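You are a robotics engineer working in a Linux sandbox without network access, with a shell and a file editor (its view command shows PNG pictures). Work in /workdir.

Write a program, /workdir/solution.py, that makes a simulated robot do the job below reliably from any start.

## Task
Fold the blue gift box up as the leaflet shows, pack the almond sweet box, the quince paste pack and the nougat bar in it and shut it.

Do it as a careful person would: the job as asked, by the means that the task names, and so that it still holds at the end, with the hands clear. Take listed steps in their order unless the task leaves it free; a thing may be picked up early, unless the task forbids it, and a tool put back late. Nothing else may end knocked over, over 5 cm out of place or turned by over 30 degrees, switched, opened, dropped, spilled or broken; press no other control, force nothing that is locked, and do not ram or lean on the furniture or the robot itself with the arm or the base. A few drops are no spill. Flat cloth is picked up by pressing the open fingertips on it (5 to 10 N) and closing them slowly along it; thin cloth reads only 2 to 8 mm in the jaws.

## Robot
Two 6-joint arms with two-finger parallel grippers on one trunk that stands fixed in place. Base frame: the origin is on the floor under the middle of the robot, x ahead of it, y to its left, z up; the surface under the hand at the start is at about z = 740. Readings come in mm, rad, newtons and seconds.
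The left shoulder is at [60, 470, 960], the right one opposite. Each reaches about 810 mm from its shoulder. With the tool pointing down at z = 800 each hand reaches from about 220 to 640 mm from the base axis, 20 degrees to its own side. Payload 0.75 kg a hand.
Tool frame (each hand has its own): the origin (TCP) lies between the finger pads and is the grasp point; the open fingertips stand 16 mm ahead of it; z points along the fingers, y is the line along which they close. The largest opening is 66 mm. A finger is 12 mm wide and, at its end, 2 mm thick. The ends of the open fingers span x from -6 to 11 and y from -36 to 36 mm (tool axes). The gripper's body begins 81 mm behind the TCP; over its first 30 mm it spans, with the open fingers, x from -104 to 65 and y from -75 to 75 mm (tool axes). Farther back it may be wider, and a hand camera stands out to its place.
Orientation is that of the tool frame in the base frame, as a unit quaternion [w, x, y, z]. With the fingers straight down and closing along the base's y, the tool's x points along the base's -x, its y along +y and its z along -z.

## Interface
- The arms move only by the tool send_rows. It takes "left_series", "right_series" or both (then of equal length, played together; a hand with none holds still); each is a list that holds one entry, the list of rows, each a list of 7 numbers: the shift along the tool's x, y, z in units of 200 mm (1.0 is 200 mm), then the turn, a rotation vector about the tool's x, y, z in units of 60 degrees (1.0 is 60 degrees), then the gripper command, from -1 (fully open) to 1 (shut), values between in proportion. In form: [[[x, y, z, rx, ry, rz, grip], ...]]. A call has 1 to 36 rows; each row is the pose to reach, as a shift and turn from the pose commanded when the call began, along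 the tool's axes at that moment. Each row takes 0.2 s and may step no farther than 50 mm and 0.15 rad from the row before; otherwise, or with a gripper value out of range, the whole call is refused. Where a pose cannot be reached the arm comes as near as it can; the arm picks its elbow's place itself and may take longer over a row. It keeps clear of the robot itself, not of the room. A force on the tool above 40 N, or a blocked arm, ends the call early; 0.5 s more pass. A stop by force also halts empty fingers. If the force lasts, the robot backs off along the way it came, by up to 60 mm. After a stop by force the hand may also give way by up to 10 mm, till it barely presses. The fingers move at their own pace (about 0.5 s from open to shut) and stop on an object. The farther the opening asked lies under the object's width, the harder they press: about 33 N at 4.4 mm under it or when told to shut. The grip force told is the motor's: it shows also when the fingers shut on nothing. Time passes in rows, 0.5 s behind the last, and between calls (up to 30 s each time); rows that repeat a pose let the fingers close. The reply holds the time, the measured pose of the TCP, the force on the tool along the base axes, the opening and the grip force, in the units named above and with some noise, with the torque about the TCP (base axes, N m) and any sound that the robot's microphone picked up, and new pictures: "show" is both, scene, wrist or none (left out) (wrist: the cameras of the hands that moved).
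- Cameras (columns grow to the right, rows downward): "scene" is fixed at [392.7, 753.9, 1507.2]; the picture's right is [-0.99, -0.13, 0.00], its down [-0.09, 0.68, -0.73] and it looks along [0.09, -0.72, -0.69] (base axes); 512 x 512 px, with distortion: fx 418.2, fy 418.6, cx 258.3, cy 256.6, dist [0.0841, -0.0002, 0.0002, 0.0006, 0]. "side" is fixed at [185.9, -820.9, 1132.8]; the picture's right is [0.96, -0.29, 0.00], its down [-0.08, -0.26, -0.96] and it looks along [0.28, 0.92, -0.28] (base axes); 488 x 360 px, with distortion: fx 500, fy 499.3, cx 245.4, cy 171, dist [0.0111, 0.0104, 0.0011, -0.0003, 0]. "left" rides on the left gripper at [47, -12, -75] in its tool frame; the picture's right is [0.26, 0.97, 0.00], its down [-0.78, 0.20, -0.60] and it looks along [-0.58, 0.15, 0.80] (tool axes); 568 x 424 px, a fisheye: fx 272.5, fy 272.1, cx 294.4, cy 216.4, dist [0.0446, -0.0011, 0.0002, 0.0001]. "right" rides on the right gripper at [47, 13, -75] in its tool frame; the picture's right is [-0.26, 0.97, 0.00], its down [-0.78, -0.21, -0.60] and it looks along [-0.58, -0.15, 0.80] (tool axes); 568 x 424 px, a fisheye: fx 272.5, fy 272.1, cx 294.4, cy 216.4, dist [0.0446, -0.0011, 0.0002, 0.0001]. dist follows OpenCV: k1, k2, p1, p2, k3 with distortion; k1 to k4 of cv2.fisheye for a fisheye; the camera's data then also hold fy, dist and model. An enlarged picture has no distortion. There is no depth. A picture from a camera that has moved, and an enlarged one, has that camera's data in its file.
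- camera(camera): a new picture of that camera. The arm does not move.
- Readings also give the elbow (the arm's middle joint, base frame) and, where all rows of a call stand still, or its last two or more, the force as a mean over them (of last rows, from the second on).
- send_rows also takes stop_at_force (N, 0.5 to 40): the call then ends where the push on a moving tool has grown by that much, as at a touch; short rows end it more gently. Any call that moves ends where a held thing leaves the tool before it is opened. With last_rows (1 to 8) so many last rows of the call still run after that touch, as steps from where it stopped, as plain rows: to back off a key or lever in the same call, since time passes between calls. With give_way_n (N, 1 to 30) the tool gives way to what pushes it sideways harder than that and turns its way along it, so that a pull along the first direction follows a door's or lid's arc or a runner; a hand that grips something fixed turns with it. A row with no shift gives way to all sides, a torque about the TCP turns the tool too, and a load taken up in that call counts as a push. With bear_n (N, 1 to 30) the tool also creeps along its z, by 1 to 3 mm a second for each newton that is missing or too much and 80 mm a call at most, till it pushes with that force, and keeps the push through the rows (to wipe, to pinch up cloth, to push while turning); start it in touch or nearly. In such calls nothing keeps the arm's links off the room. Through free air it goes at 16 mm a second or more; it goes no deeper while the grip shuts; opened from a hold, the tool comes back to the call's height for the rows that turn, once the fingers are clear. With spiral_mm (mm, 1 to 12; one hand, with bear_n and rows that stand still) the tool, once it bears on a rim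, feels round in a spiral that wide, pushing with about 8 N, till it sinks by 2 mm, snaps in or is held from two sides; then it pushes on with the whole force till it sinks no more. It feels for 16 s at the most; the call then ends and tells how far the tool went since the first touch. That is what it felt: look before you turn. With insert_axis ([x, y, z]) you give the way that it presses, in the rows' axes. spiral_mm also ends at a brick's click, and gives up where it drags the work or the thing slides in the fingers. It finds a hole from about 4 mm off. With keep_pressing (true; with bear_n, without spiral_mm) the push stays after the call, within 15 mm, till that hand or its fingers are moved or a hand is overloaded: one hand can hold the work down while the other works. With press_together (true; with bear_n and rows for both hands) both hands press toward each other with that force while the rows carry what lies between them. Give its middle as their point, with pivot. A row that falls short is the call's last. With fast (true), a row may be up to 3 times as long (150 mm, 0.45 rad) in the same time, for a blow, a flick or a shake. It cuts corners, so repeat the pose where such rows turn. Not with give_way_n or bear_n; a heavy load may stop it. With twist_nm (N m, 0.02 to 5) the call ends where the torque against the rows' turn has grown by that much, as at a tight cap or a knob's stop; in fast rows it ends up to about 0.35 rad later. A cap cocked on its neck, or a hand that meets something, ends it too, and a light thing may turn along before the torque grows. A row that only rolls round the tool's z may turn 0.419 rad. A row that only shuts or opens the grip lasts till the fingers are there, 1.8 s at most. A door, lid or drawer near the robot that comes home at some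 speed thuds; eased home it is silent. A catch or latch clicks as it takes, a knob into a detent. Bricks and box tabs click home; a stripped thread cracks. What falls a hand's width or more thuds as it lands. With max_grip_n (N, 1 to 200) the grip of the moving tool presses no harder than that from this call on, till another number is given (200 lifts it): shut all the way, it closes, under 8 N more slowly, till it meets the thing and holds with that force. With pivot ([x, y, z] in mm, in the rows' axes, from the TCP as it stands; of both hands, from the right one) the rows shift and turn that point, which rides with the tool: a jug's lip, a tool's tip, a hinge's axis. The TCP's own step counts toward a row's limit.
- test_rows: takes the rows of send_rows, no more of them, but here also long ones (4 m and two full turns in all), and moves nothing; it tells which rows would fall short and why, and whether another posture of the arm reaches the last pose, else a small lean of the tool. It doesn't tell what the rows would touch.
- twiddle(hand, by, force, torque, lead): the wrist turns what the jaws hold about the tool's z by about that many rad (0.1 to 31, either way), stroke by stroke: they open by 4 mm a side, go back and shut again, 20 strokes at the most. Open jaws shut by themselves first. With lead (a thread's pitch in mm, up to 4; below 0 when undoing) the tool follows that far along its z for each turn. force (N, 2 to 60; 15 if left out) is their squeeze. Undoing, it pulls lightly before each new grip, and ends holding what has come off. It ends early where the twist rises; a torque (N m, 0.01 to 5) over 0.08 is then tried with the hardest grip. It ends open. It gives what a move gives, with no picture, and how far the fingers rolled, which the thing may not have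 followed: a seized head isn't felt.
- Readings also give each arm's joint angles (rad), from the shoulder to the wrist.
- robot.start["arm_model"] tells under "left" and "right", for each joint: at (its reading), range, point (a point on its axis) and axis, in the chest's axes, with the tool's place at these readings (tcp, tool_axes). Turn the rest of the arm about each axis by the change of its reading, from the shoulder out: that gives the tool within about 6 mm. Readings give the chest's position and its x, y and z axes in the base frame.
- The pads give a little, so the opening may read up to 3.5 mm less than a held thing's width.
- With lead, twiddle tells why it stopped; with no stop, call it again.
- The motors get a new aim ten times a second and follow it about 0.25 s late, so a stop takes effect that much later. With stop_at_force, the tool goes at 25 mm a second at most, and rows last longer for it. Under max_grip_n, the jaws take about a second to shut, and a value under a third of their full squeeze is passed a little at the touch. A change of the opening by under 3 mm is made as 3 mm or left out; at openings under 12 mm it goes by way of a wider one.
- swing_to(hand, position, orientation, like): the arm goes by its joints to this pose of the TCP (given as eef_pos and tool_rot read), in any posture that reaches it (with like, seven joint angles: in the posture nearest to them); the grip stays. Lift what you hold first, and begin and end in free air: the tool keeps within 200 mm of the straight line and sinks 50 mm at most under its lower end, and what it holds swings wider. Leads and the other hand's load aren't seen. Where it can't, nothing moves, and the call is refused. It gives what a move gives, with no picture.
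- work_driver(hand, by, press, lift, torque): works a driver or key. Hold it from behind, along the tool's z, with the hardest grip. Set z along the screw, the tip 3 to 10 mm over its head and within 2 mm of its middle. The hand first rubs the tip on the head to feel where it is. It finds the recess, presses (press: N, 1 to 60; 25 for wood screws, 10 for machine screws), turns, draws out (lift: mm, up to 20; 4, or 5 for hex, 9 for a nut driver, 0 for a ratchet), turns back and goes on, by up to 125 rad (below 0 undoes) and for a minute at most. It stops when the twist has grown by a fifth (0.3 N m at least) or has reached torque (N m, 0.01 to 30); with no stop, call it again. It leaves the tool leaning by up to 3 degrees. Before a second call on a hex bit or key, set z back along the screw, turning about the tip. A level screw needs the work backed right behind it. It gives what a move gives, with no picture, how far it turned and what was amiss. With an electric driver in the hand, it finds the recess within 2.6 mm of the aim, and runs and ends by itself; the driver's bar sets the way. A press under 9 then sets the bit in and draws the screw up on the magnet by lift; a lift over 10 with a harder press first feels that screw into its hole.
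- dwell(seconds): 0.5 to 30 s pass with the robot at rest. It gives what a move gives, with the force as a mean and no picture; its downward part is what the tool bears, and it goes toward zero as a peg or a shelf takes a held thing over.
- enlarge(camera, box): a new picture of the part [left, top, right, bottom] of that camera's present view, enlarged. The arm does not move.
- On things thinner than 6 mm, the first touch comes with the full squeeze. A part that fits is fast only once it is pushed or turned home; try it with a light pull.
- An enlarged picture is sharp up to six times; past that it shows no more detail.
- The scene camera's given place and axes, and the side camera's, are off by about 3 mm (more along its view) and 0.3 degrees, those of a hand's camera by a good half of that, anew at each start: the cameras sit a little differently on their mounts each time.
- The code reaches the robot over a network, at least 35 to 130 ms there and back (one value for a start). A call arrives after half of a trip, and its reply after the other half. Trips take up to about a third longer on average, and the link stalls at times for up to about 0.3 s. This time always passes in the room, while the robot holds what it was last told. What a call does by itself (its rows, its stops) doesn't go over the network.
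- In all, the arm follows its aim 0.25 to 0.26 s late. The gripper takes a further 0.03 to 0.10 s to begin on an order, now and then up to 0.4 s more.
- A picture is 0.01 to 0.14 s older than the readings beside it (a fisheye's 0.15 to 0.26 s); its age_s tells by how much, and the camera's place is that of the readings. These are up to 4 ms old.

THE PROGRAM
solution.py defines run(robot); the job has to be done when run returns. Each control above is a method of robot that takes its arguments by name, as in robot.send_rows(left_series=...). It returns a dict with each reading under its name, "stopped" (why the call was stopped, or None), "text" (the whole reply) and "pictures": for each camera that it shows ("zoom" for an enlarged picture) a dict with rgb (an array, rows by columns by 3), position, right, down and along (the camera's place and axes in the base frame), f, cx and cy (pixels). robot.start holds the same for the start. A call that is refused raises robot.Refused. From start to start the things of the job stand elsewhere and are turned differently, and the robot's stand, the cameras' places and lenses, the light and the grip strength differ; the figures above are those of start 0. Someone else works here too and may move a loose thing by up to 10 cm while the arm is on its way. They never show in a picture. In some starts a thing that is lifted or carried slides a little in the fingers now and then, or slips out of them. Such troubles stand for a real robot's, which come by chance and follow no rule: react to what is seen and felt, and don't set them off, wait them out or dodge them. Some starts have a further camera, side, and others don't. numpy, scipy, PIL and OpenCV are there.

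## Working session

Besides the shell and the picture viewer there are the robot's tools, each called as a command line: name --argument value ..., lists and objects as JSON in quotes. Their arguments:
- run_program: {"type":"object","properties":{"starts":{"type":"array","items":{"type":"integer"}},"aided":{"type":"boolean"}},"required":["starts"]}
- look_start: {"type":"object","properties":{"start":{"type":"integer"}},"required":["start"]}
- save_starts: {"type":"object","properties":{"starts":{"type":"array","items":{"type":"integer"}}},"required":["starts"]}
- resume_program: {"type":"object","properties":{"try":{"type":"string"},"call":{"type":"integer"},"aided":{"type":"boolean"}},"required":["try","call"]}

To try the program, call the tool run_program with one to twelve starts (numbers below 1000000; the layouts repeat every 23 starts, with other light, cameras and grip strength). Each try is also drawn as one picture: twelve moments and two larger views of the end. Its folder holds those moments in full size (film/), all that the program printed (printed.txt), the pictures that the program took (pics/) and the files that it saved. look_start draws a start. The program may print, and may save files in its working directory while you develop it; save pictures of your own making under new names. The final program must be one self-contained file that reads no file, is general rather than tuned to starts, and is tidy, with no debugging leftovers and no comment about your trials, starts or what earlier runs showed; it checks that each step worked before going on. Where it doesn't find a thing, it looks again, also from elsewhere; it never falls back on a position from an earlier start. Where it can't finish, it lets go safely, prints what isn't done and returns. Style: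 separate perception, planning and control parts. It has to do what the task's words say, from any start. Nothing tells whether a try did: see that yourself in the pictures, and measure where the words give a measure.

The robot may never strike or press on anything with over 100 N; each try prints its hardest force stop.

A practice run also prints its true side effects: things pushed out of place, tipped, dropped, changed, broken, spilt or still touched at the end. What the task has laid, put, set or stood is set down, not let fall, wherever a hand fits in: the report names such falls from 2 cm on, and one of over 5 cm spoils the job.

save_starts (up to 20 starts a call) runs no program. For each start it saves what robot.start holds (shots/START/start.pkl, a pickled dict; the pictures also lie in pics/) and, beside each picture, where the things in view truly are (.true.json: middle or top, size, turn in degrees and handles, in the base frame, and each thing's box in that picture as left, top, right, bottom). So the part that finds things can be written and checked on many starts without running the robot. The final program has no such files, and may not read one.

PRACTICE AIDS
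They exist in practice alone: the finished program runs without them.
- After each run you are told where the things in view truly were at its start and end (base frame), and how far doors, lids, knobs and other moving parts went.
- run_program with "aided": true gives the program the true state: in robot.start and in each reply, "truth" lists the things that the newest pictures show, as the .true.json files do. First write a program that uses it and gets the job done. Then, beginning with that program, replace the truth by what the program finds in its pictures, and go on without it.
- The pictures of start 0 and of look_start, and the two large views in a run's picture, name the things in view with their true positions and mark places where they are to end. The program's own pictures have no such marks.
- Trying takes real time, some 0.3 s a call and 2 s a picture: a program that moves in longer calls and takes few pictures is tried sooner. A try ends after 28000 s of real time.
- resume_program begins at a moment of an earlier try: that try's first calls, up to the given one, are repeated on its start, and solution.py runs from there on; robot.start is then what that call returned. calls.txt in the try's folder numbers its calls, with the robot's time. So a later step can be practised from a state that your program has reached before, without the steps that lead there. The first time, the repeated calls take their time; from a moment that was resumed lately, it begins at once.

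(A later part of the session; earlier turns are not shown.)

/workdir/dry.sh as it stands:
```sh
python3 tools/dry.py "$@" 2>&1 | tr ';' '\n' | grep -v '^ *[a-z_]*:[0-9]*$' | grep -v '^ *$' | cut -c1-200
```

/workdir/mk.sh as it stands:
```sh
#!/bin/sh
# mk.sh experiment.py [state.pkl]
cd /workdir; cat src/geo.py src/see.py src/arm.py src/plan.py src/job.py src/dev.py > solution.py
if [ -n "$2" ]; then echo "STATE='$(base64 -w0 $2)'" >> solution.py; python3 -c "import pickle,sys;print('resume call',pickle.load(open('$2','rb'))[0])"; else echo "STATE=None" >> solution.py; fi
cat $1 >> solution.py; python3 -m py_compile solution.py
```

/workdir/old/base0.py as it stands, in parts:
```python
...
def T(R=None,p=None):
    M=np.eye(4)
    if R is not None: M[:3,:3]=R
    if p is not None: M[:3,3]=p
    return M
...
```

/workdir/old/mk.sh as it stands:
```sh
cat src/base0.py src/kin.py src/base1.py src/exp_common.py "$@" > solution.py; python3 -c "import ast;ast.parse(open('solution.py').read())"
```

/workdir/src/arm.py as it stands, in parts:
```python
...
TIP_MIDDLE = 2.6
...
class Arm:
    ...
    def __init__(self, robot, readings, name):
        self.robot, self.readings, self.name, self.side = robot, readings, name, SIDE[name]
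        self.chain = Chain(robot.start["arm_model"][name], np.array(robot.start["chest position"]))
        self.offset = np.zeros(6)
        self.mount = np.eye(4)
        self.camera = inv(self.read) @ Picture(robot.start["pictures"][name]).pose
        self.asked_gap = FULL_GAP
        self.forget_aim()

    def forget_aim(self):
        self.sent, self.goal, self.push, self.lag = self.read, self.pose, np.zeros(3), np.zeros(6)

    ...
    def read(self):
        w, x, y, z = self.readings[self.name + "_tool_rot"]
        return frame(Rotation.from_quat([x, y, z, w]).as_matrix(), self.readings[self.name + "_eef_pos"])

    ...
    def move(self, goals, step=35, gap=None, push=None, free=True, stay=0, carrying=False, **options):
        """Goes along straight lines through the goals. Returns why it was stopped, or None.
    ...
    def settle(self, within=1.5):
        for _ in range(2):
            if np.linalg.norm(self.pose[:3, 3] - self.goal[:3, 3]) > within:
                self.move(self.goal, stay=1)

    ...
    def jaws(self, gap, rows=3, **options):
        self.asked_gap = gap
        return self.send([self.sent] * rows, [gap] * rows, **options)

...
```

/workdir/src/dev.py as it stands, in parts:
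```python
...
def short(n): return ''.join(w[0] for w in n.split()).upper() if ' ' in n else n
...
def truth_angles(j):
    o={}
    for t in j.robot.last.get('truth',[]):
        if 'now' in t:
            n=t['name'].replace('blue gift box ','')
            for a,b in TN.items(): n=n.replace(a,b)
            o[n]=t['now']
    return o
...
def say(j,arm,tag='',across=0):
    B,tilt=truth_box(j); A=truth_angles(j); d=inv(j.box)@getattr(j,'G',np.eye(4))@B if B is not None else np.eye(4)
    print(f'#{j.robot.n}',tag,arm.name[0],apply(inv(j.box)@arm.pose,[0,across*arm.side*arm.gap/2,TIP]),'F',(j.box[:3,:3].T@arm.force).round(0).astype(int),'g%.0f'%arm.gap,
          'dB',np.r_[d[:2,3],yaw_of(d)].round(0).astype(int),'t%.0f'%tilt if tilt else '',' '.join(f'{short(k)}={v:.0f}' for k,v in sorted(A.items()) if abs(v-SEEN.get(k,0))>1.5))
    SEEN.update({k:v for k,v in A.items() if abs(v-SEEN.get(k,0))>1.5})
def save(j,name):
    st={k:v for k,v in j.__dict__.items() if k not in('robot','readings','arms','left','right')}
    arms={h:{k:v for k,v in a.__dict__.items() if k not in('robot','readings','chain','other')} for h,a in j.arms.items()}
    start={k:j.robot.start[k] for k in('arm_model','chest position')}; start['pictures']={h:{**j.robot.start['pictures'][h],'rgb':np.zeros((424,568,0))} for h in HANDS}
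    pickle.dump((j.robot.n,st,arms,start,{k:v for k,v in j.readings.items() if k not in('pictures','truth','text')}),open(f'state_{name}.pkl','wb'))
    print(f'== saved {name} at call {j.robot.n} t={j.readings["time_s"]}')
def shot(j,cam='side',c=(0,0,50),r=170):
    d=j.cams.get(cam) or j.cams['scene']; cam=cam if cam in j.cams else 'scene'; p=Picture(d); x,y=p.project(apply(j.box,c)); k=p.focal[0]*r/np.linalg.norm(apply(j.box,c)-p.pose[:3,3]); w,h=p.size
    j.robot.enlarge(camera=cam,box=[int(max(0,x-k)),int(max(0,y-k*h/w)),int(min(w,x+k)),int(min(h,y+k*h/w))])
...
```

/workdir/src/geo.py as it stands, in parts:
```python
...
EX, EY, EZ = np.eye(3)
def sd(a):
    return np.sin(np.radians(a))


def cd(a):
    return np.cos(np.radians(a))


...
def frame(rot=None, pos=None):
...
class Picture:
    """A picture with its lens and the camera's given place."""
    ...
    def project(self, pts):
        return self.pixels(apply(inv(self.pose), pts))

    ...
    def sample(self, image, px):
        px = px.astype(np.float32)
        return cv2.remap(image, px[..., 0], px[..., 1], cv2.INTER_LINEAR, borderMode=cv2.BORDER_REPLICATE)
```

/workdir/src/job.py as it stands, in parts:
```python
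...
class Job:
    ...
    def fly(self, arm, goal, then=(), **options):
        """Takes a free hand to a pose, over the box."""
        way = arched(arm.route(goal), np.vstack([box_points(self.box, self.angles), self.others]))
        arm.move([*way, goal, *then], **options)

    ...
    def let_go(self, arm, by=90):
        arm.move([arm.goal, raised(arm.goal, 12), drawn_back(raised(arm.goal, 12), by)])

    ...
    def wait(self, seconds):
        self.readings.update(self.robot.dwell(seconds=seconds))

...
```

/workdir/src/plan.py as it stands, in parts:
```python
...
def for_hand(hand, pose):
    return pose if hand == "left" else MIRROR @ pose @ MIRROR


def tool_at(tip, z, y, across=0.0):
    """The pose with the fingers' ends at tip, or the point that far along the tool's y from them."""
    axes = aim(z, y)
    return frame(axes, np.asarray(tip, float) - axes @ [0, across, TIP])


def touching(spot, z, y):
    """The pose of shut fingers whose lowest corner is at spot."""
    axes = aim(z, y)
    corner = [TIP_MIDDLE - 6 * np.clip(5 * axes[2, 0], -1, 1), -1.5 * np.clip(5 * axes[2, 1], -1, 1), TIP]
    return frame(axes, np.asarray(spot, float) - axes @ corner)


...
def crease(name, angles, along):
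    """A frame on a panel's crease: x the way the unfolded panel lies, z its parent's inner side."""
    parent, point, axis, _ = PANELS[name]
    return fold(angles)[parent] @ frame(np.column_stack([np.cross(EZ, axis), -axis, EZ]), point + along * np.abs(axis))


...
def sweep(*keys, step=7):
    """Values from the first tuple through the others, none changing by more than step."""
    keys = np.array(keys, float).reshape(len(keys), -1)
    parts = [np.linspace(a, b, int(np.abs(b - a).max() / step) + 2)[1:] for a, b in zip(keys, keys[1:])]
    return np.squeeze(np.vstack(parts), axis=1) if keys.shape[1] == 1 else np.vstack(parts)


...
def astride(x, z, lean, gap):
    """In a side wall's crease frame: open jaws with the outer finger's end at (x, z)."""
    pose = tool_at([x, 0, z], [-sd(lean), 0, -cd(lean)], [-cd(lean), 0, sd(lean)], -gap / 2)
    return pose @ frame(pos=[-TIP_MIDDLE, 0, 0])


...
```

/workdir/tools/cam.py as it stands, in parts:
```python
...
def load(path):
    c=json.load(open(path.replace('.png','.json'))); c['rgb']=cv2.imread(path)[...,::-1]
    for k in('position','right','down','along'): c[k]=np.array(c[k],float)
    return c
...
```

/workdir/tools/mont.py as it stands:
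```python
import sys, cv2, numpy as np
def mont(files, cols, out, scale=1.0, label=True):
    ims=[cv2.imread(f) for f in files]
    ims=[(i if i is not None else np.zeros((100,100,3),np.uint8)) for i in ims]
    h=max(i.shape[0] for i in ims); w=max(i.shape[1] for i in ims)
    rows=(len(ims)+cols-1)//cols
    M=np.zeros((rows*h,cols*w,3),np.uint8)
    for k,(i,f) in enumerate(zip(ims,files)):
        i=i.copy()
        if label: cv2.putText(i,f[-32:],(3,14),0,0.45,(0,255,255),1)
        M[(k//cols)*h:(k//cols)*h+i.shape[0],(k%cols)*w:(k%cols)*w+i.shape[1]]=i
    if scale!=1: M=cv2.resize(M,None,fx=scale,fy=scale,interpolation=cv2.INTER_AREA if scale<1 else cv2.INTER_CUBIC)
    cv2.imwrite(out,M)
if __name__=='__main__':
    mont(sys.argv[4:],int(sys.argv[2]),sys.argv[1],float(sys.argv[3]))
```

resume_program --try "046_start0" --call 192 --aided true

```text
start 0: the program ran to its end; ended at 487 s after 11 calls; force stops 0; side effects: sweet box is still touched; picture: runs/047_start0/film.png
truly, at the start (base frame, mm): blue gift box middle [377.0, 130.0, 741.0], turned -90.0 degrees; almond sweet box middle [588.0, -241.0, 761.0], turned -126.0 degrees; blue gift box inside top [381.0, 130.0, 743.0], turned -90.0 degrees; quince paste pack middle [520.0, -186.0, 761.0], turned -135.0 degrees; nougat bar middle [457.0, -137.0, 762.0], turned -125.0 degrees; blue gift box front wall middle [289.0, 129.0, 741.0], turned to 0.0 degrees (shut 90.0, open 0.0); blue gift box left front ear middle [289.0, 239.0, 741.0], turned to -0.0 degrees (shut 90.0, open 0.0); blue gift box left outer wall middle [376.0, 250.0, 741.0], turned to -0.0 degrees (shut 90.0, open 0.0); blue gift box right front ear middle [291.0, 19.0, 741.0], turned to -0.0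 degrees (shut 90.0, open 0.0); blue gift box back wall middle [465.0, 131.0, 741.0], turned to -0.0 degrees (shut 90.0, open 0.0); blue gift box right outer wall middle [378.0, 10.0, 741.0], turned to -0.0 degrees (shut 90.0, open 0.0); blue gift box left wall top middle [375.0, 285.0, 741.0], turned to 0.0 degrees (shut 90.0, open 0.0); blue gift box left back ear middle [462.0, 241.0, 741.0], turned to 0.0 degrees (shut 90.0, open 0.0); blue gift box right wall top middle [378.0, -25.0, 741.0], turned to 0.0 degrees (shut 90.0, open 0.0); blue gift box right back ear middle [464.0, 21.0, 741.0], turned to 0.0 degrees (shut 90.0, open 0.0); blue gift box left inner wall middle [375.0, 319.0, 741.0], turned to 0.0 degrees (shut 90.0, open 0.0)
truly, at the end (base frame, mm): blue gift box middle [371.0, 215.0, 741.0], turned 68.0 degrees; almond sweet box middle [588.0, -241.0, 761.0], turned -126.0 degrees; blue gift box inside top [367.0, 217.0, 743.0], turned 68.0 degrees; quince paste pack middle [520.0, -186.0, 761.0], turned -135.0 degrees; nougat bar middle [457.0, -137.0, 762.0], turned -125.0 degrees; blue gift box right back ear middle [370.0, 307.0, 775.0], turned to 89.5 degrees (shut 90.0, open 0.0); blue gift box right outer wall middle [404.0, 297.0, 773.0], turned to 89.8 degrees (shut 90.0, open 0.0); blue gift box right inner wall middle [401.0, 291.0, 776.0], turned to 108.2 degrees (shut 90.0, open 0.0); blue gift box right wall top middle [403.0, 294.0, 806.0], turned to 70.8 degrees (shut 90.0, open 0.0); blue gift box left outer wall middle [326.0, 104.0, 742.0], turned to 0.1 degrees (shut 90.0, open 0.0); blue gift box right front ear middle [434.0, 281.0, 773.0], turned to 89.5 degrees (shut 90.0, open 0.0); blue gift box left front ear middle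 [401.0, 90.0, 770.0], turned to -38.8 degrees (shut 90.0, open 0.0); blue gift box front wall middle [425.0, 193.0, 773.0], turned to 85.6 degrees (shut 90.0, open 0.0); blue gift box left wall top middle [313.0, 71.0, 742.0], turned to -0.5 degrees (shut 90.0, open 0.0); blue gift box back wall middle [315.0, 238.0, 773.0], turned to 82.9 degrees (shut 90.0, open 0.0); blue gift box left back ear middle [261.0, 147.0, 769.0], turned to -41.0 degrees (shut 90.0, open 0.0)
truly, parts that move: blue gift box front wall turns from 90 (shut) to 0 (open) degrees: 0 at the start, 0 to 86.9 on the way, 85.6 at the end; blue gift box left front ear turns from 90 (shut) to 0 (open) degrees: -0 at the start, -38.8 to -0 on the way, -38.8 at the end; blue gift box left outer wall turns from 90 (shut) to 0 (open) degrees: -0 at the start, -0 to 0.1 on the way, 0.1 at the end; blue gift box right front ear turns from 90 (shut) to 0 (open) degrees: -0 at the start, -0 to 90.9 on the way, 89.5 at the end; blue gift box back wall turns from 90 (shut) to 0 (open) degrees: -0 at the start, -0 to 82.9 on the way, 82.9 at the end; blue gift box right outer wall turns from 90 (shut) to 0 (open) degrees: -0 at the start, -0 to 90.4 on the way, 89.8 at the end; blue gift box left wall top turns from 90 (shut) to 0 (open) degrees: 0 at the start, -0.5 to 0 on the way, -0.5 at the end; blue gift box left back ear turns from 90 (shut) to 0 (open) degrees: 0 at the start, -41 to 0 on the way, -41 at the end
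   stop 193 row 3 (left hand): the held thing left the tool; the commanded p
#196 down12 l [ 36.8 -84.7  10.4] F [ 4  0 22] g11 dB [0 0 0]  back=82 front=87 LBE=-41 LFE=-39 RBE=90 RFE=90 RI=109 RO=90 RR=70
{'RBE': 89.5, 'RO': 89.8, 'RI': 108.8, 'RR': 69.5, 'RFE': 89.5}
#197 8N l [ 36.8 -85.2  10.3] F [-1  1 24] g10 dB [0 0 0]  
{'RBE': 89.5, 'RO': 89.9, 'RI': 109.6, 'RR': 69.3, 'RFE': 89.5}
#198 down8,16 l [ 36.7 -85.5  10. ] F [ 8  0 27] g9 dB [0 0 0]  
[-0.29, -1.34, -0.45]
{'RBE': 89.5, 'RO': 89.9, 'RI': 109.3, 'RR': 70.7, 'RFE': 89.5}
#199 down7,22 l [ 36.5 -85.5   9.6] F [ 9  0 35] g9 dB [0 0 0]  RR=73
[-0.34, -1.5, -0.42]
{'RBE': 89.5, 'RO': 89.9, 'RI': 107.5, 'RR': 72.6, 'RFE': 89.5}
#200 33N l [ 36.5 -85.7   9.5] F [ 5 -1 37] g8 dB [0 0 0]  
{'RBE': 89.5, 'RO': 89.8, 'RI': 107.3, 'RR': 72.9, 'RFE': 89.5}
#201 g14 l [ 36.4 -85.7  10.3] F [0 0 2] g14 dB [0 0 0]  RI=106
{'RBE': 89.5, 'RO': 89.8, 'RI': 106.4, 'RR': 72.7, 'RFE': 89.5}
#203 open l [ 40.4 -87.1  24.3] F [-6  1 -3] g30 dB [0 0 0]  RI=108 RR=71
{'RBE': 89.5, 'RO': 89.8, 'RI': 108.2, 'RR': 70.8, 'RFE': 89.5}
```

```bash
cd /workdir
cat > x/e25.py <<'E'
def experiment(j):
    L,R=j.left,j.right
    L.forget_aim(); R.forget_aim(); L.asked_gap=40
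    def P(u,z,tilt,v=-85.5):
        y=L.goal[:3,1]; y=j.box[:3,:3].T@y; y=np.sign(y[1])*EY
        return j.box@tool_at([u,v,z],[sd(tilt),0,-cd(tilt)],y)
    def ang(): a=truth_angles(j); print({short(k):v for k,v in a.items() if 'right' in k and 'wing' not in k and 'ear' not in k})
    L.move([P(15,22,15,-76),P(36,24,30,-76),P(40,24,41,-76)],step=8,gap=30); say(j,L,'tilted')
    L.move(P(40,20,41),gap=10,stay=4); say(j,L,'g10')
    L.move(P(40,12,41),stay=1,step=3)
    for z,f in((9,8),(8,14),(7,22)):
        s=L.move(P(40,z,41),push=-f*EZ,stay=2,step=2); say(j,L,f'down{z},{f}'); ang()
    L.jaws(0,rows=6,max_grip_n=200); say(j,L,'33N'); ang()
    L.jaws(14,rows=4)
    L.move(P(40,24,41),stay=1); L.jaws(30); say(j,L,'open'); ang()
E
sh mk.sh x/e25.py runs/043_start0/state_pressed.pkl; BOARD=-20 sh dry.sh | grep -i 'error'
```

```text
resume call 188
```

resume_program --try "043_start0" --call 196 --aided true

```text
start 0: the program ran to its end; ended at 493 s after 12 calls; force stops 1, the hardest at 42 N; side effects: sweet box is still touched; sweet box right inner is still touched; picture: runs/048_start0/film.png
truly, at the start (base frame, mm): blue gift box middle [377.0, 130.0, 741.0], turned -90.0 degrees; almond sweet box middle [588.0, -241.0, 761.0], turned -126.0 degrees; blue gift box inside top [381.0, 130.0, 743.0], turned -90.0 degrees; quince paste pack middle [520.0, -186.0, 761.0], turned -135.0 degrees; nougat bar middle [457.0, -137.0, 762.0], turned -125.0 degrees; blue gift box front wall middle [289.0, 129.0, 741.0], turned to 0.0 degrees (shut 90.0, open 0.0); blue gift box left front ear middle [289.0, 239.0, 741.0], turned to -0.0 degrees (shut 90.0, open 0.0); blue gift box left outer wall middle [376.0, 250.0, 741.0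], turned to -0.0 degrees (shut 90.0, open 0.0); blue gift box right front ear middle [291.0, 19.0, 741.0], turned to -0.0 degrees (shut 90.0, open 0.0); blue gift box back wall middle [465.0, 131.0, 741.0], turned to -0.0 degrees (shut 90.0, open 0.0); blue gift box right outer wall middle [378.0, 10.0, 741.0], turned to -0.0 degrees (shut 90.0, open 0.0); blue gift box left wall top middle [375.0, 285.0, 741.0], turned to 0.0 degrees (shut 90.0, open 0.0); blue gift box left back ear middle [462.0, 241.0, 741.0], turned to 0.0 degrees (shut 90.0, open 0.0); blue gift box right wall top middle [378.0, -25.0, 741.0], turned to 0.0 degrees (shut 90.0, open 0.0); blue gift box right back ear middle [464.0, 21.0, 741.0], turned to 0.0 degrees (shut 90.0, open 0.0); blue gift box left inner wall middle [375.0, 319.0, 741.0], turned to 0.0 degrees (shut 90.0, open 0.0)
truly, at the end (base frame, mm): blue gift box middle [371.0, 217.0, 741.0], turned 68.0 degrees; almond sweet box middle [588.0, -241.0, 761.0], turned -126.0 degrees; blue gift box inside top [367.0, 219.0, 743.0], turned 68.0 degrees; quince paste pack middle [520.0, -186.0, 761.0], turned -135.0 degrees; nougat bar middle [457.0, -137.0, 762.0], turned -125.0 degrees; blue gift box right back ear middle [375.0, 308.0, 771.0], turned to 89.5 degrees (shut 90.0, open 0.0); blue gift box right outer wall middle [404.0, 300.0, 773.0], turned to 89.0 degrees (shut 90.0, open 0.0); blue gift box right inner wall middle [399.0, 286.0, 779.0], turned to 108.8 degrees (shut 90.0, open 0.0); blue gift box right wall top middle [404.0, 297.0, 807.0], turned to 53.0 degrees (shut 90.0, open 0.0); blue gift box left outer wall middle [326.0, 106.0, 742.0], turned to 0.2 degrees (shut 90.0, open 0.0); blue gift box right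 front ear middle [434.0, 283.0, 773.0], turned to 89.7 degrees (shut 90.0, open 0.0); blue gift box left front ear middle [400.0, 92.0, 770.0], turned to -38.8 degrees (shut 90.0, open 0.0); blue gift box left wall top middle [312.0, 74.0, 742.0], turned to -0.5 degrees (shut 90.0, open 0.0); blue gift box front wall middle [425.0, 195.0, 773.0], turned to 86.0 degrees (shut 90.0, open 0.0); blue gift box back wall middle [319.0, 238.0, 773.0], turned to 91.3 degrees (shut 90.0, open 0.0); blue gift box right lid wing middle [335.0, 340.0, 854.0], turned to 0.1 degrees (shut 90.0, open 0.0)
truly, parts that move: blue gift box front wall turns from 90 (shut) to 0 (open) degrees: 0 at the start, 0 to 87.1 on the way, 86 at the end; blue gift box left front ear turns from 90 (shut) to 0 (open) degrees: -0 at the start, -38.8 to -0 on the way, -38.8 at the end; blue gift box left outer wall turns from 90 (shut) to 0 (open) degrees: -0 at the start, -0 to 0.6 on the way, 0.2 at the end; blue gift box right front ear turns from 90 (shut) to 0 (open) degrees: -0 at the start, -0 to 91.4 on the way, 89.7 at the end; blue gift box back wall turns from 90 (shut) to 0 (open) degrees: -0 at the start, -0 to 91.8 on the way, 91.3 at the end; blue gift box right outer wall turns from 90 (shut) to 0 (open) degrees: -0 at the start, -0 to 90.4 on the way, 89 at the end; blue gift box left wall top turns from 90 (shut) to 0 (open) degrees: 0 at the start, -0.5 to 0 on the way, -0.5 at the end; blue gift box left back ear turns from 90 (shut) to 0 (open) degrees: 0 at the start, -41 to 0 on the way, -40.9 at the end
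#189 tilted l [ 33.1 -74.2  30.3] F [5 1 2] g31 dB [0 2 0]  back=91 front=87 LFE=-39 RBE=90 RFE=90 RI=115 RO=88 RR=38
   stop 190 row 4 (left hand): the held thing left the tool; the commanded p
#191 g10 l [ 36.9 -81.5  23. ] F [-4  4  5] g10 dB [1 4 0]  LBE=-41 RI=122 RO=90 RR=56
   stop 192 row 3 (left hand): the held thing left the tool; the commanded p
#194 down9,8 l [ 37.7 -81.9  11.1] F [ 8  3 19] g10 dB [1 4 0]  RI=115 RR=65
{'RO': 90.2, 'RI': 114.8, 'RR': 64.7}
#195 down8,14 l [ 37.4 -82.3  10.5] F [13  2 28] g10 dB [1 4 0]  RI=110 RR=70
{'RO': 90.0, 'RI': 110.2, 'RR': 69.5}
   stop 196 row 4 (left hand): the force on the tool passed its limit at 42 
#196 down7,22 l [ 37.1 -82.2  10.9] F [0 1 5] g10 dB [1 4 0]  
{'RO': 89.9, 'RI': 109.4, 'RR': 70.0}
#197 33N l [ 36.9 -82.4  11.1] F [1 0 2] g8 dB [0 3 0]  
{'RO': 90.0, 'RI': 110.4, 'RR': 69.7}
#200 open l [ 40.3 -84.2  25.5] F [-3  1 -2] g30 dB [ 1 -2 -1]  RR=53
{'RO': 89.0, 'RI': 108.8, 'RR': 53.0}
```

```bash
cd /workdir; ls runs/046_start0/pics | grep png | tail -3; python3 tools/mont.py view/a.png 2 1.2 $(ls runs/046_start0/pics/*zoom.png | tail -2)
```

```text
248_zoom.png
249_zoom.png
```

View /workdir/view/a.png

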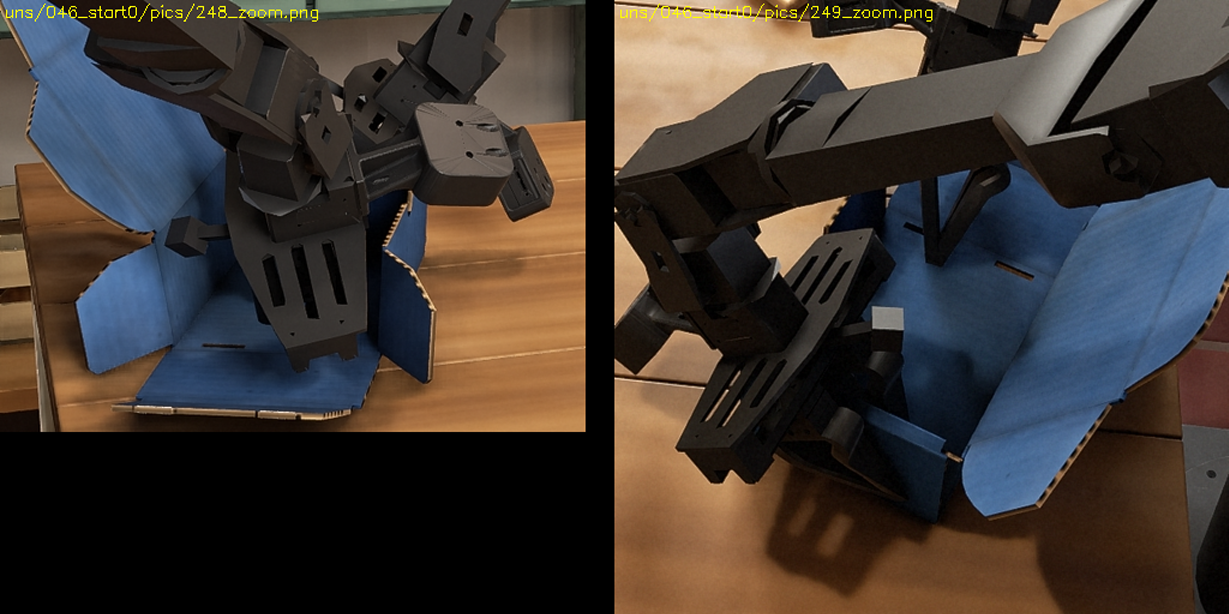

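```bash
cd /workdir; cat > x/e26.py <<'E'
def experiment(j):
    L,R=j.left,j.right
    L.forget_aim(); L.asked_gap=30
    def ang(): a=truth_angles(j); print({short(k):v for k,v in a.items() if 'right' in k and 'wing' not in k and 'ear' not in k})
    y=np.sign((j.box[:3,:3].T@L.goal[:3,1])[1])*EY
    L.move([j.box@tool_at([20,-87,50],[sd(30),0,-cd(30)],y),j.box@tool_at([0,-87,85],[0,0,-1],y)])
    def P(u,z): return j.box@touching([u,-83.5,z],-EZ,y)
    L.move(P(-5,76),gap=0,stay=3); L.settle(1); say(j,L,'over'); ang()
    for z,f in((69,3),(68,8),(67,14),(66,20),(66,27)):
        s=L.move(P(-5,z),push=-f*EZ,stay=2,step=2); say(j,L,f'down{z},{f}'); ang()
        if s: break
    j.wait(5); ang()
    j.let_go(L); say(j,L,'off'); ang(); shot(j,'scene',(0,-80,30),80)
E
sh mk.sh x/e26.py runs/046_start0/state_tilted.pkl; BOARD=-20 sh dry.sh | grep -i 'error'
```

```text
resume call 192
```

resume_program --try "047_start0" --call 203 --aided true

```text
start 0: the program ran to its end; ended at 509 s after 12 calls; force stops 0; side effects: sweet box is still touched; picture: runs/049_start0/film.png
truly, at the start (base frame, mm): blue gift box middle [377.0, 130.0, 741.0], turned -90.0 degrees; almond sweet box middle [588.0, -241.0, 761.0], turned -126.0 degrees; blue gift box inside top [381.0, 130.0, 743.0], turned -90.0 degrees; quince paste pack middle [520.0, -186.0, 761.0], turned -135.0 degrees; nougat bar middle [457.0, -137.0, 762.0], turned -125.0 degrees; blue gift box front wall middle [289.0, 129.0, 741.0], turned to 0.0 degrees (shut 90.0, open 0.0); blue gift box left front ear middle [289.0, 239.0, 741.0], turned to -0.0 degrees (shut 90.0, open 0.0); blue gift box left outer wall middle [376.0, 250.0, 741.0], turned to -0.0 degrees (shut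 90.0, open 0.0); blue gift box right front ear middle [291.0, 19.0, 741.0], turned to -0.0 degrees (shut 90.0, open 0.0); blue gift box back wall middle [465.0, 131.0, 741.0], turned to -0.0 degrees (shut 90.0, open 0.0); blue gift box right outer wall middle [378.0, 10.0, 741.0], turned to -0.0 degrees (shut 90.0, open 0.0); blue gift box left wall top middle [375.0, 285.0, 741.0], turned to 0.0 degrees (shut 90.0, open 0.0); blue gift box left back ear middle [462.0, 241.0, 741.0], turned to 0.0 degrees (shut 90.0, open 0.0); blue gift box right wall top middle [378.0, -25.0, 741.0], turned to 0.0 degrees (shut 90.0, open 0.0); blue gift box right back ear middle [464.0, 21.0, 741.0], turned to 0.0 degrees (shut 90.0, open 0.0); blue gift box left inner wall middle [375.0, 319.0, 741.0], turned to 0.0 degrees (shut 90.0, open 0.0)
truly, at the end (base frame, mm): blue gift box middle [371.0, 215.0, 741.0], turned 68.0 degrees; almond sweet box middle [588.0, -241.0, 761.0], turned -126.0 degrees; blue gift box inside top [367.0, 217.0, 743.0], turned 68.0 degrees; quince paste pack middle [520.0, -186.0, 761.0], turned -135.0 degrees; nougat bar middle [457.0, -137.0, 762.0], turned -125.0 degrees; blue gift box left outer wall middle [326.0, 104.0, 742.0], turned to 0.1 degrees (shut 90.0, open 0.0); blue gift box left front ear middle [399.0, 91.0, 771.0], turned to -38.7 degrees (shut 90.0, open 0.0); blue gift box front wall middle [424.0, 194.0, 773.0], turned to 88.2 degrees (shut 90.0, open 0.0); blue gift box left wall top middle [313.0, 72.0, 742.0], turned to -0.5 degrees (shut 90.0, open 0.0); blue gift box left back ear middle [263.0, 147.0, 771.0], turned to -40.9 degrees (shut 90.0, open 0.0); blue gift box back wall middle [317.0, 237.0, 773.0], turned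 to 88.1 degrees (shut 90.0, open 0.0); blue gift box right wall top middle [403.0, 294.0, 804.0], turned to 93.6 degrees (shut 90.0, open 0.0); blue gift box right lid wing middle [328.0, 340.0, 852.0], turned to 0.1 degrees (shut 90.0, open 0.0); blue gift box left inner wall middle [301.0, 42.0, 753.0], turned to 21.8 degrees (shut 90.0, open 0.0); blue gift box lid middle [291.0, 247.0, 852.0], turned to -28.3 degrees (shut 90.0, open 0.0); blue gift box left lid wing middle [253.0, 155.0, 852.0], turned to 0.3 degrees (shut 90.0, open 0.0)
truly, parts that move: blue gift box front wall turns from 90 (shut) to 0 (open) degrees: 0 at the start, 0 to 88.2 on the way, 88.2 at the end; blue gift box left front ear turns from 90 (shut) to 0 (open) degrees: -0 at the start, -38.8 to -0 on the way, -38.7 at the end; blue gift box left outer wall turns from 90 (shut) to 0 (open) degrees: -0 at the start, -0 to 0.1 on the way, 0.1 at the end; blue gift box right front ear turns from 90 (shut) to 0 (open) degrees: -0 at the start, -0 to 90 on the way, 89.5 at the end; blue gift box back wall turns from 90 (shut) to 0 (open) degrees: -0 at the start, -0 to 88.1 on the way, 88.1 at the end; blue gift box right outer wall turns from 90 (shut) to 0 (open) degrees: -0 at the start, -0 to 90.4 on the way, 89.9 at the end; blue gift box left wall top turns from 90 (shut) to 0 (open) degrees: 0 at the start, -0.5 to 0 on the way, -0.5 at the end; blue gift box left back ear turns from 90 (shut) to 0 (open) degrees: 0 at the start, -41 to 0 on the way, -40.9 at the end
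#196 over l [ -6.8 -83.5  75.1] F [ 4 -1  1] g0 dB [0 0 0]  back=83 front=86 LBE=-41 LFE=-39 RBE=90 RFE=90 RI=109 RO=90 RR=70
{'RR': 70.4, 'RI': 108.6, 'RO': 89.8}
#197 down69,3 l [ -5.3 -83.7  67.8] F [0 0 9] g0 dB [0 0 0]  RI=105 RR=74
{'RR': 74.1, 'RI': 105.0, 'RO': 89.7}
   ! 198 heard: click, click
#198 down68,8 l [ -5.4 -83.4  66.9] F [ 5 -1 15] g0 dB [0 0 0]  front=88 RI=99 RR=80
{'RR': 80.3, 'RI': 98.9, 'RO': 89.7}
#199 down67,14 l [ -5.5 -82.5  65.4] F [ 4  1 21] g0 dB [0 0 0]  RI=88 RR=93
{'RR': 92.7, 'RI': 87.7, 'RO': 90.4}
#200 down66,20 l [ -5.5 -82.9  65.2] F [ 2  1 28] g0 dB [ 0  0 -1]  RI=86 RR=94
{'RR': 94.4, 'RI': 86.0, 'RO': 90.0}
#201 down66,27 l [ -5.5 -83.1  65. ] F [ 3 -1 34] g0 dB [ 0  0 -1]  
{'RR': 94.6, 'RI': 85.8, 'RO': 89.9}
{'RR': 94.7, 'RI': 85.7, 'RO': 89.9}
#203 off l [ -5.7 -84.4 163.9] F [ 1  1 -2] g0 dB [ 0  0 -1]  back=88 LI=22 lid=-28
{'RR': 93.6}
```

```bash
cd /workdir
cat >> src/plan.py <<'E'


def butting(x, z, lean):
    """In a side wall's crease frame: shut fingers with the middle of their flat ends at (x, z),
    the ends lying across the crease."""
    return tool_at([x, 0, z], [-sd(lean), 0, -cd(lean)], -EY) @ frame(pos=[-TIP_MIDDLE, 0, 0])
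E
cat > x/e27.py <<'E'
def experiment(j):
    L,R=j.left,j.right
    at=crease("left outer", {}, -5)
    def B(*k): return j.box@for_hand('right',at@butting(*k))
    def A(*k): return j.box@for_hand('right',at@astride(*k))
    def ang(): a=truth_angles(j); print({short(k):v for k,v in a.items() if 'right' in k and 'wing' not in k and 'ear' not in k})
    print('x axis',B(0,0,55)[:3,0])
    j.fly(L,B(100,42,60),then=[B(75,38,60)],gap=0)
    L.move([B(*k) for k in sweep((75,38,60),(48,46,60),(30,60,58),(10,68.5,56))],step=10); L.settle(); say(j,L,'up')
    for k,f in (((1.2,70.8,55),5),((-0.5,70.8,50),11),((-2.3,70.2,40),16),((-4.5,68.2,22),16),((-5,65,0),15)):
        P=B(*k); L.move(P,push=f*P[:3,2],step=3,stay=1); say(j,L,str(k))
    j.wait(6); ang(); 
    L.move([L.goal,B(0,75,0),B(25,85,10),B(70,90,30)],step=15); say(j,L,'off'); save(j,'creased')
    j.fly(L,A(100,25,65,66),gap=66)
    def through(*keys,**o):
        way=sweep(*keys,step=6); L.move([A(*k) for k in way],gap=way[:,3],step=10,**o); say(j,L,str(keys[-1]))
    through((100,25,65,66),(58,37,65,66),(16,43,65,66))
    through((16,43,65,66),(4,50,40,58),(2.5,55,15,52),(2.5,52,0,48))
    through((2.5,52,0,48),(2.5,35,0,40),(2.5,22,0,28))
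    through((2.5,22,0,28),(2.5,18,0,16))
    L.move(A(2.5,18,0,10),gap=0,stay=5); say(j,L,'pinch'); ang()
    L.move(A(10,20,0,26),gap=26,stay=3); say(j,L,'open'); ang(); save(j,'seated')
E
sh mk.sh x/e27.py runs/040_start0/state_lifted.pkl; BOARD=-20 sh dry.sh | sed 's/left [a-z]*.RI [-0-9]*//g' | grep -i 'error\|/\|axis\|UNR\|jump'
```

```text
resume call 177
x axis [ 0.2  0.5 -0.8]
```

resume_program --try "040_start0" --call 177 --aided true

```text
start 0: the program ran to its end; ended at 487 s after 19 calls; force stops 0; side effects: sweet box is still touched; picture: runs/050_start0/film.png
truly, at the start (base frame, mm): blue gift box middle [377.0, 130.0, 741.0], turned -90.0 degrees; almond sweet box middle [588.0, -241.0, 761.0], turned -126.0 degrees; blue gift box inside top [381.0, 130.0, 743.0], turned -90.0 degrees; quince paste pack middle [520.0, -186.0, 761.0], turned -135.0 degrees; nougat bar middle [457.0, -137.0, 762.0], turned -125.0 degrees; blue gift box front wall middle [289.0, 129.0, 741.0], turned to 0.0 degrees (shut 90.0, open 0.0); blue gift box left front ear middle [289.0, 239.0, 741.0], turned to -0.0 degrees (shut 90.0, open 0.0); blue gift box left outer wall middle [376.0, 250.0, 741.0], turned to -0.0 degrees (shut 90.0, open 0.0); blue gift box right front ear middle [291.0, 19.0, 741.0], turned to -0.0 degrees (shut 90.0, open 0.0); blue gift box back wall middle [465.0, 131.0, 741.0], turned to -0.0 degrees (shut 90.0, open 0.0); blue gift box right outer wall middle [378.0, 10.0, 741.0], turned to -0.0 degrees (shut 90.0, open 0.0); blue gift box left wall top middle [375.0, 285.0, 741.0], turned to 0.0 degrees (shut 90.0, open 0.0); blue gift box left back ear middle [462.0, 241.0, 741.0], turned to 0.0 degrees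 (shut 90.0, open 0.0); blue gift box right wall top middle [378.0, -25.0, 741.0], turned to 0.0 degrees (shut 90.0, open 0.0); blue gift box right back ear middle [464.0, 21.0, 741.0], turned to 0.0 degrees (shut 90.0, open 0.0); blue gift box left inner wall middle [375.0, 319.0, 741.0], turned to 0.0 degrees (shut 90.0, open 0.0)
truly, at the end (base frame, mm): blue gift box middle [371.0, 215.0, 741.0], turned 68.0 degrees; almond sweet box middle [588.0, -241.0, 761.0], turned -126.0 degrees; blue gift box inside top [367.0, 217.0, 743.0], turned 68.0 degrees; quince paste pack middle [520.0, -186.0, 761.0], turned -135.0 degrees; nougat bar middle [457.0, -137.0, 762.0], turned -125.0 degrees; blue gift box right inner wall middle [401.0, 291.0, 775.0], turned to 100.6 degrees (shut 90.0, open 0.0); blue gift box right outer wall middle [404.0, 297.0, 773.0], turned to 89.6 degrees (shut 90.0, open 0.0); blue gift box right front ear middle [434.0, 281.0, 774.0], turned to 89.5 degrees (shut 90.0, open 0.0); blue gift box right wall top middle [403.0, 294.0, 805.0], turned to 78.6 degrees (shut 90.0, open 0.0); blue gift box right back ear middle [370.0, 307.0, 774.0], turned to 89.5 degrees (shut 90.0, open 0.0); blue gift box left outer wall middle [326.0, 104.0, 742.0], turned to 0.1 degrees (shut 90.0, open 0.0); blue gift box left front ear middle [402.0, 90.0, 770.0], turned to -38.8 degrees (shut 90.0, open 0.0); blue gift box front wall middle [426.0, 193.0, 773.0], turned to 84.9 degrees (shut 90.0, open 0.0); blue gift box left wall top middle [313.0, 71.0, 742.0], turned to -0.5 degrees (shut 90.0, open 0.0); blue gift box left back ear middle [262.0, 147.0, 770.0], turned to -41.0 degrees (shut 90.0, open 0.0); blue gift box back wall middle [315.0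, 237.0, 773.0], turned to 83.5 degrees (shut 90.0, open 0.0)
truly, parts that move: blue gift box front wall turns from 90 (shut) to 0 (open) degrees: 0 at the start, 0 to 86.8 on the way, 84.9 at the end; blue gift box left front ear turns from 90 (shut) to 0 (open) degrees: -0 at the start, -38.8 to -0 on the way, -38.8 at the end; blue gift box left outer wall turns from 90 (shut) to 0 (open) degrees: -0 at the start, -0 to 0.1 on the way, 0.1 at the end; blue gift box right front ear turns from 90 (shut) to 0 (open) degrees: -0 at the start, -0 to 143.6 on the way, 89.5 at the end; blue gift box back wall turns from 90 (shut) to 0 (open) degrees: -0 at the start, -0 to 83.5 on the way, 83.5 at the end; blue gift box right outer wall turns from 90 (shut) to 0 (open) degrees: -0 at the start, -0 to 93.6 on the way, 89.6 at the end; blue gift box left wall top turns from 90 (shut) to 0 (open) degrees: 0 at the start, -0.5 to 0 on the way, -0.5 at the end; blue gift box left back ear turns from 90 (shut) to 0 (open) degrees: 0 at the start, -41 to 0 on the way, -41 at the end
x axis [ 0.2  0.5 -0.8]
#181 up l [ -5.5 -96.5  72.6] F [-4 -3  0] g0 dB [0 0 0]  back=82 front=87 LBE=-41 LFE=-39 RBE=89 RFE=91 RI=28 RO=85
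#182 (1.2, 70.8, 55) l [ -3.3 -88.9  72.1] F [-5 -7 -2] g0 dB [0 0 0]  RBE=92 RFE=96 RO=91 RR=6
#183 (-0.5, 70.8, 50) l [ -3.2 -85.6  71.7] F [-8 -9  0] g0 dB [0 0 0]  front=85 RBE=107 RFE=123 RI=30 RO=92 RR=11
#184 (-2.3, 70.2, 40) l [ -2.9 -83.3  71.6] F [ -5 -11   7] g0 dB [0 0 0]  RBE=121 RFE=144 RI=32 RR=17
#185 (-4.5, 68.2, 22) l [ -3.3 -81.4  70.5] F [-6 -6 14] g0 dB [0 0 0]  RFE=141 RR=35
#186 (-5, 65, 0) l [ -3.3 -80.3  66.8] F [ 6 -1 22] g0 dB [0 0 0]  RBE=103 RFE=118 RI=20 RR=79
{'RR': 81.1, 'RI': 17.0, 'RO': 91.8}
#188 off l [  -4.2 -155.8   92.6] F [4 2 1] g0 dB [0 0 0]  RBE=89 RFE=91 RI=23 RO=52 RR=46
== saved creased at call 188 t=465.2
#191 (16, 43, 65, 66) l [ -7.3 -91.6  72.2] F [-5 -3 -4] g66 dB [0 0 0]  RI=26 RO=70
#192 (2.5, 52, 0, 48) l [ -7.4 -66.8  54.2] F [ 6 -1  2] g47 dB [0 0 0]  RI=41 RO=90 RR=68
#193 (2.5, 22, 0, 28) l [ -7.9 -77.9  25.2] F [-1  1  4] g26 dB [0 0 0]  RI=76 RR=82
#194 (2.5, 18, 0, 16) l [ -7.5 -81.9  23.6] F [ 5  0 17] g17 dB [0 0 0]  back=84 RI=92 RR=77
#195 pinch l [ -7.7 -86.2  21.8] F [ 3  0 17] g9 dB [0 0 0]  RI=102 RR=79
{'RI': 101.5, 'RO': 89.7, 'RR': 78.8}
#196 open l [ -5.4 -83.8  15.1] F [-1  0  2] g26 dB [0 0 0]  
{'RI': 100.6, 'RO': 89.6, 'RR': 78.6}
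== saved seated at call 196 t=486.9
```

```bash
cd /workdir
python3 - <<'E'
import json,glob,pickle,sys
import numpy as np, cv2
exec(open('/workdir/src/geo.py').read())
tiles=[]
for k in range(23):
    T={}
    for f in glob.glob(f'shots/{k}/pics/*.true.json'):
        t=json.load(open(f)); L=t if isinstance(t,list) else t.get('things',t)
        for x in L: T[x['name']]=x
    print(k,' '.join(f"{n[0]}({T[n]['centre'][0]:.0f},{T[n]['centre'][1]:.0f},{T[n]['yaw']:.0f})" if n in T else n[0]+'?' for n in('almond sweet box','quince paste pack','nougat bar')))
    st=pickle.load(open(f'shots/{k}/start.pkl','rb')); p=Picture(st['pictures']['scene'])
    x,y=np.meshgrid(np.arange(760,80,-3.5),np.arange(560,-560,-3.5),indexing='ij')
    px=p.project(np.stack([x,y,np.full_like(x,745)],-1)); im=p.sample(p.rgb,px)[...,::-1].copy()
    for yy in(0,200,-200): cv2.line(im,(int((560-yy)/3.5),0),(int((560-yy)/3.5),200),(0,255,0) if yy==0 else (200,200,200),1)
    for xx in(300,500): cv2.line(im,(0,int((760-xx)/3.5)),(320,int((760-xx)/3.5)),(200,200,200),1)
    cv2.putText(im,str(k),(3,15),0,.55,(0,255,255),2); tiles.append(im)
tiles.append(np.zeros_like(tiles[0]))
cv2.imwrite('view/a.png',np.vstack([np.hstack(tiles[i:i+4]) for i in range(0,24,4)]))
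E
```

```text
0 a(588,-241,-126) q(520,-186,-135) n(457,-137,-125)
1 a(403,-191,134) q(469,-134,125) n(529,-81,135)
2 a(348,-175,18) q(371,-259,9) n(392,-336,19)
3 a(386,-71,-18) q(354,-152,-27) n(325,-226,-17)
4 a(461,-297,102) q(547,-283,93) n(626,-270,103)
5 a(433,-162,-2) q(425,-249,-11) n(418,-328,-1)
6 a(361,-80,78) q(445,-103,69) n(523,-123,79)
7 a(513,-158,-115) q(436,-118,-124) n(365,-81,-114)
8 a(416,-123,-36) q(362,-190,-45) n(312,-253,-35)
9 a(384,-351,99) q(471,-341,90) n(550,-332,100)
10 a(316,-270,-180) q(321,-183,171) n(325,-103,-179)
11 a(373,-206,111) q(456,-180,102) n(532,-155,112)
12 a(540,-279,-117) q(465,-236,-126) n(396,-196,-116)
13 a(484,-257,-54) q(411,-304,-63) n(344,-348,-53)
14 a(564,-273,-92) q(478,-266,-101) n(398,-258,-91)
15 a(354,-319,-175) q(351,-232,176) n(349,-152,-174)
16 a(386,-162,7) q(391,-248,-2) n(396,-328,8)
17 a(492,-142,-53) q(420,-190,-62) n(353,-235,-52)
18 a(467,-165,55) q(535,-219,46) n(598,-268,56)
19 a(466,-239,-103) q(382,-215,-112) n(305,-193,-102)
20 a(477,-306,-105) q(394,-280,-114) n(318,-255,-104)
21 a(503,-137,-74) q(418,-156,-83) n(340,-174,-73)
22 a(324,-103,75) q(406,-130,66) n(482,-155,76)
```

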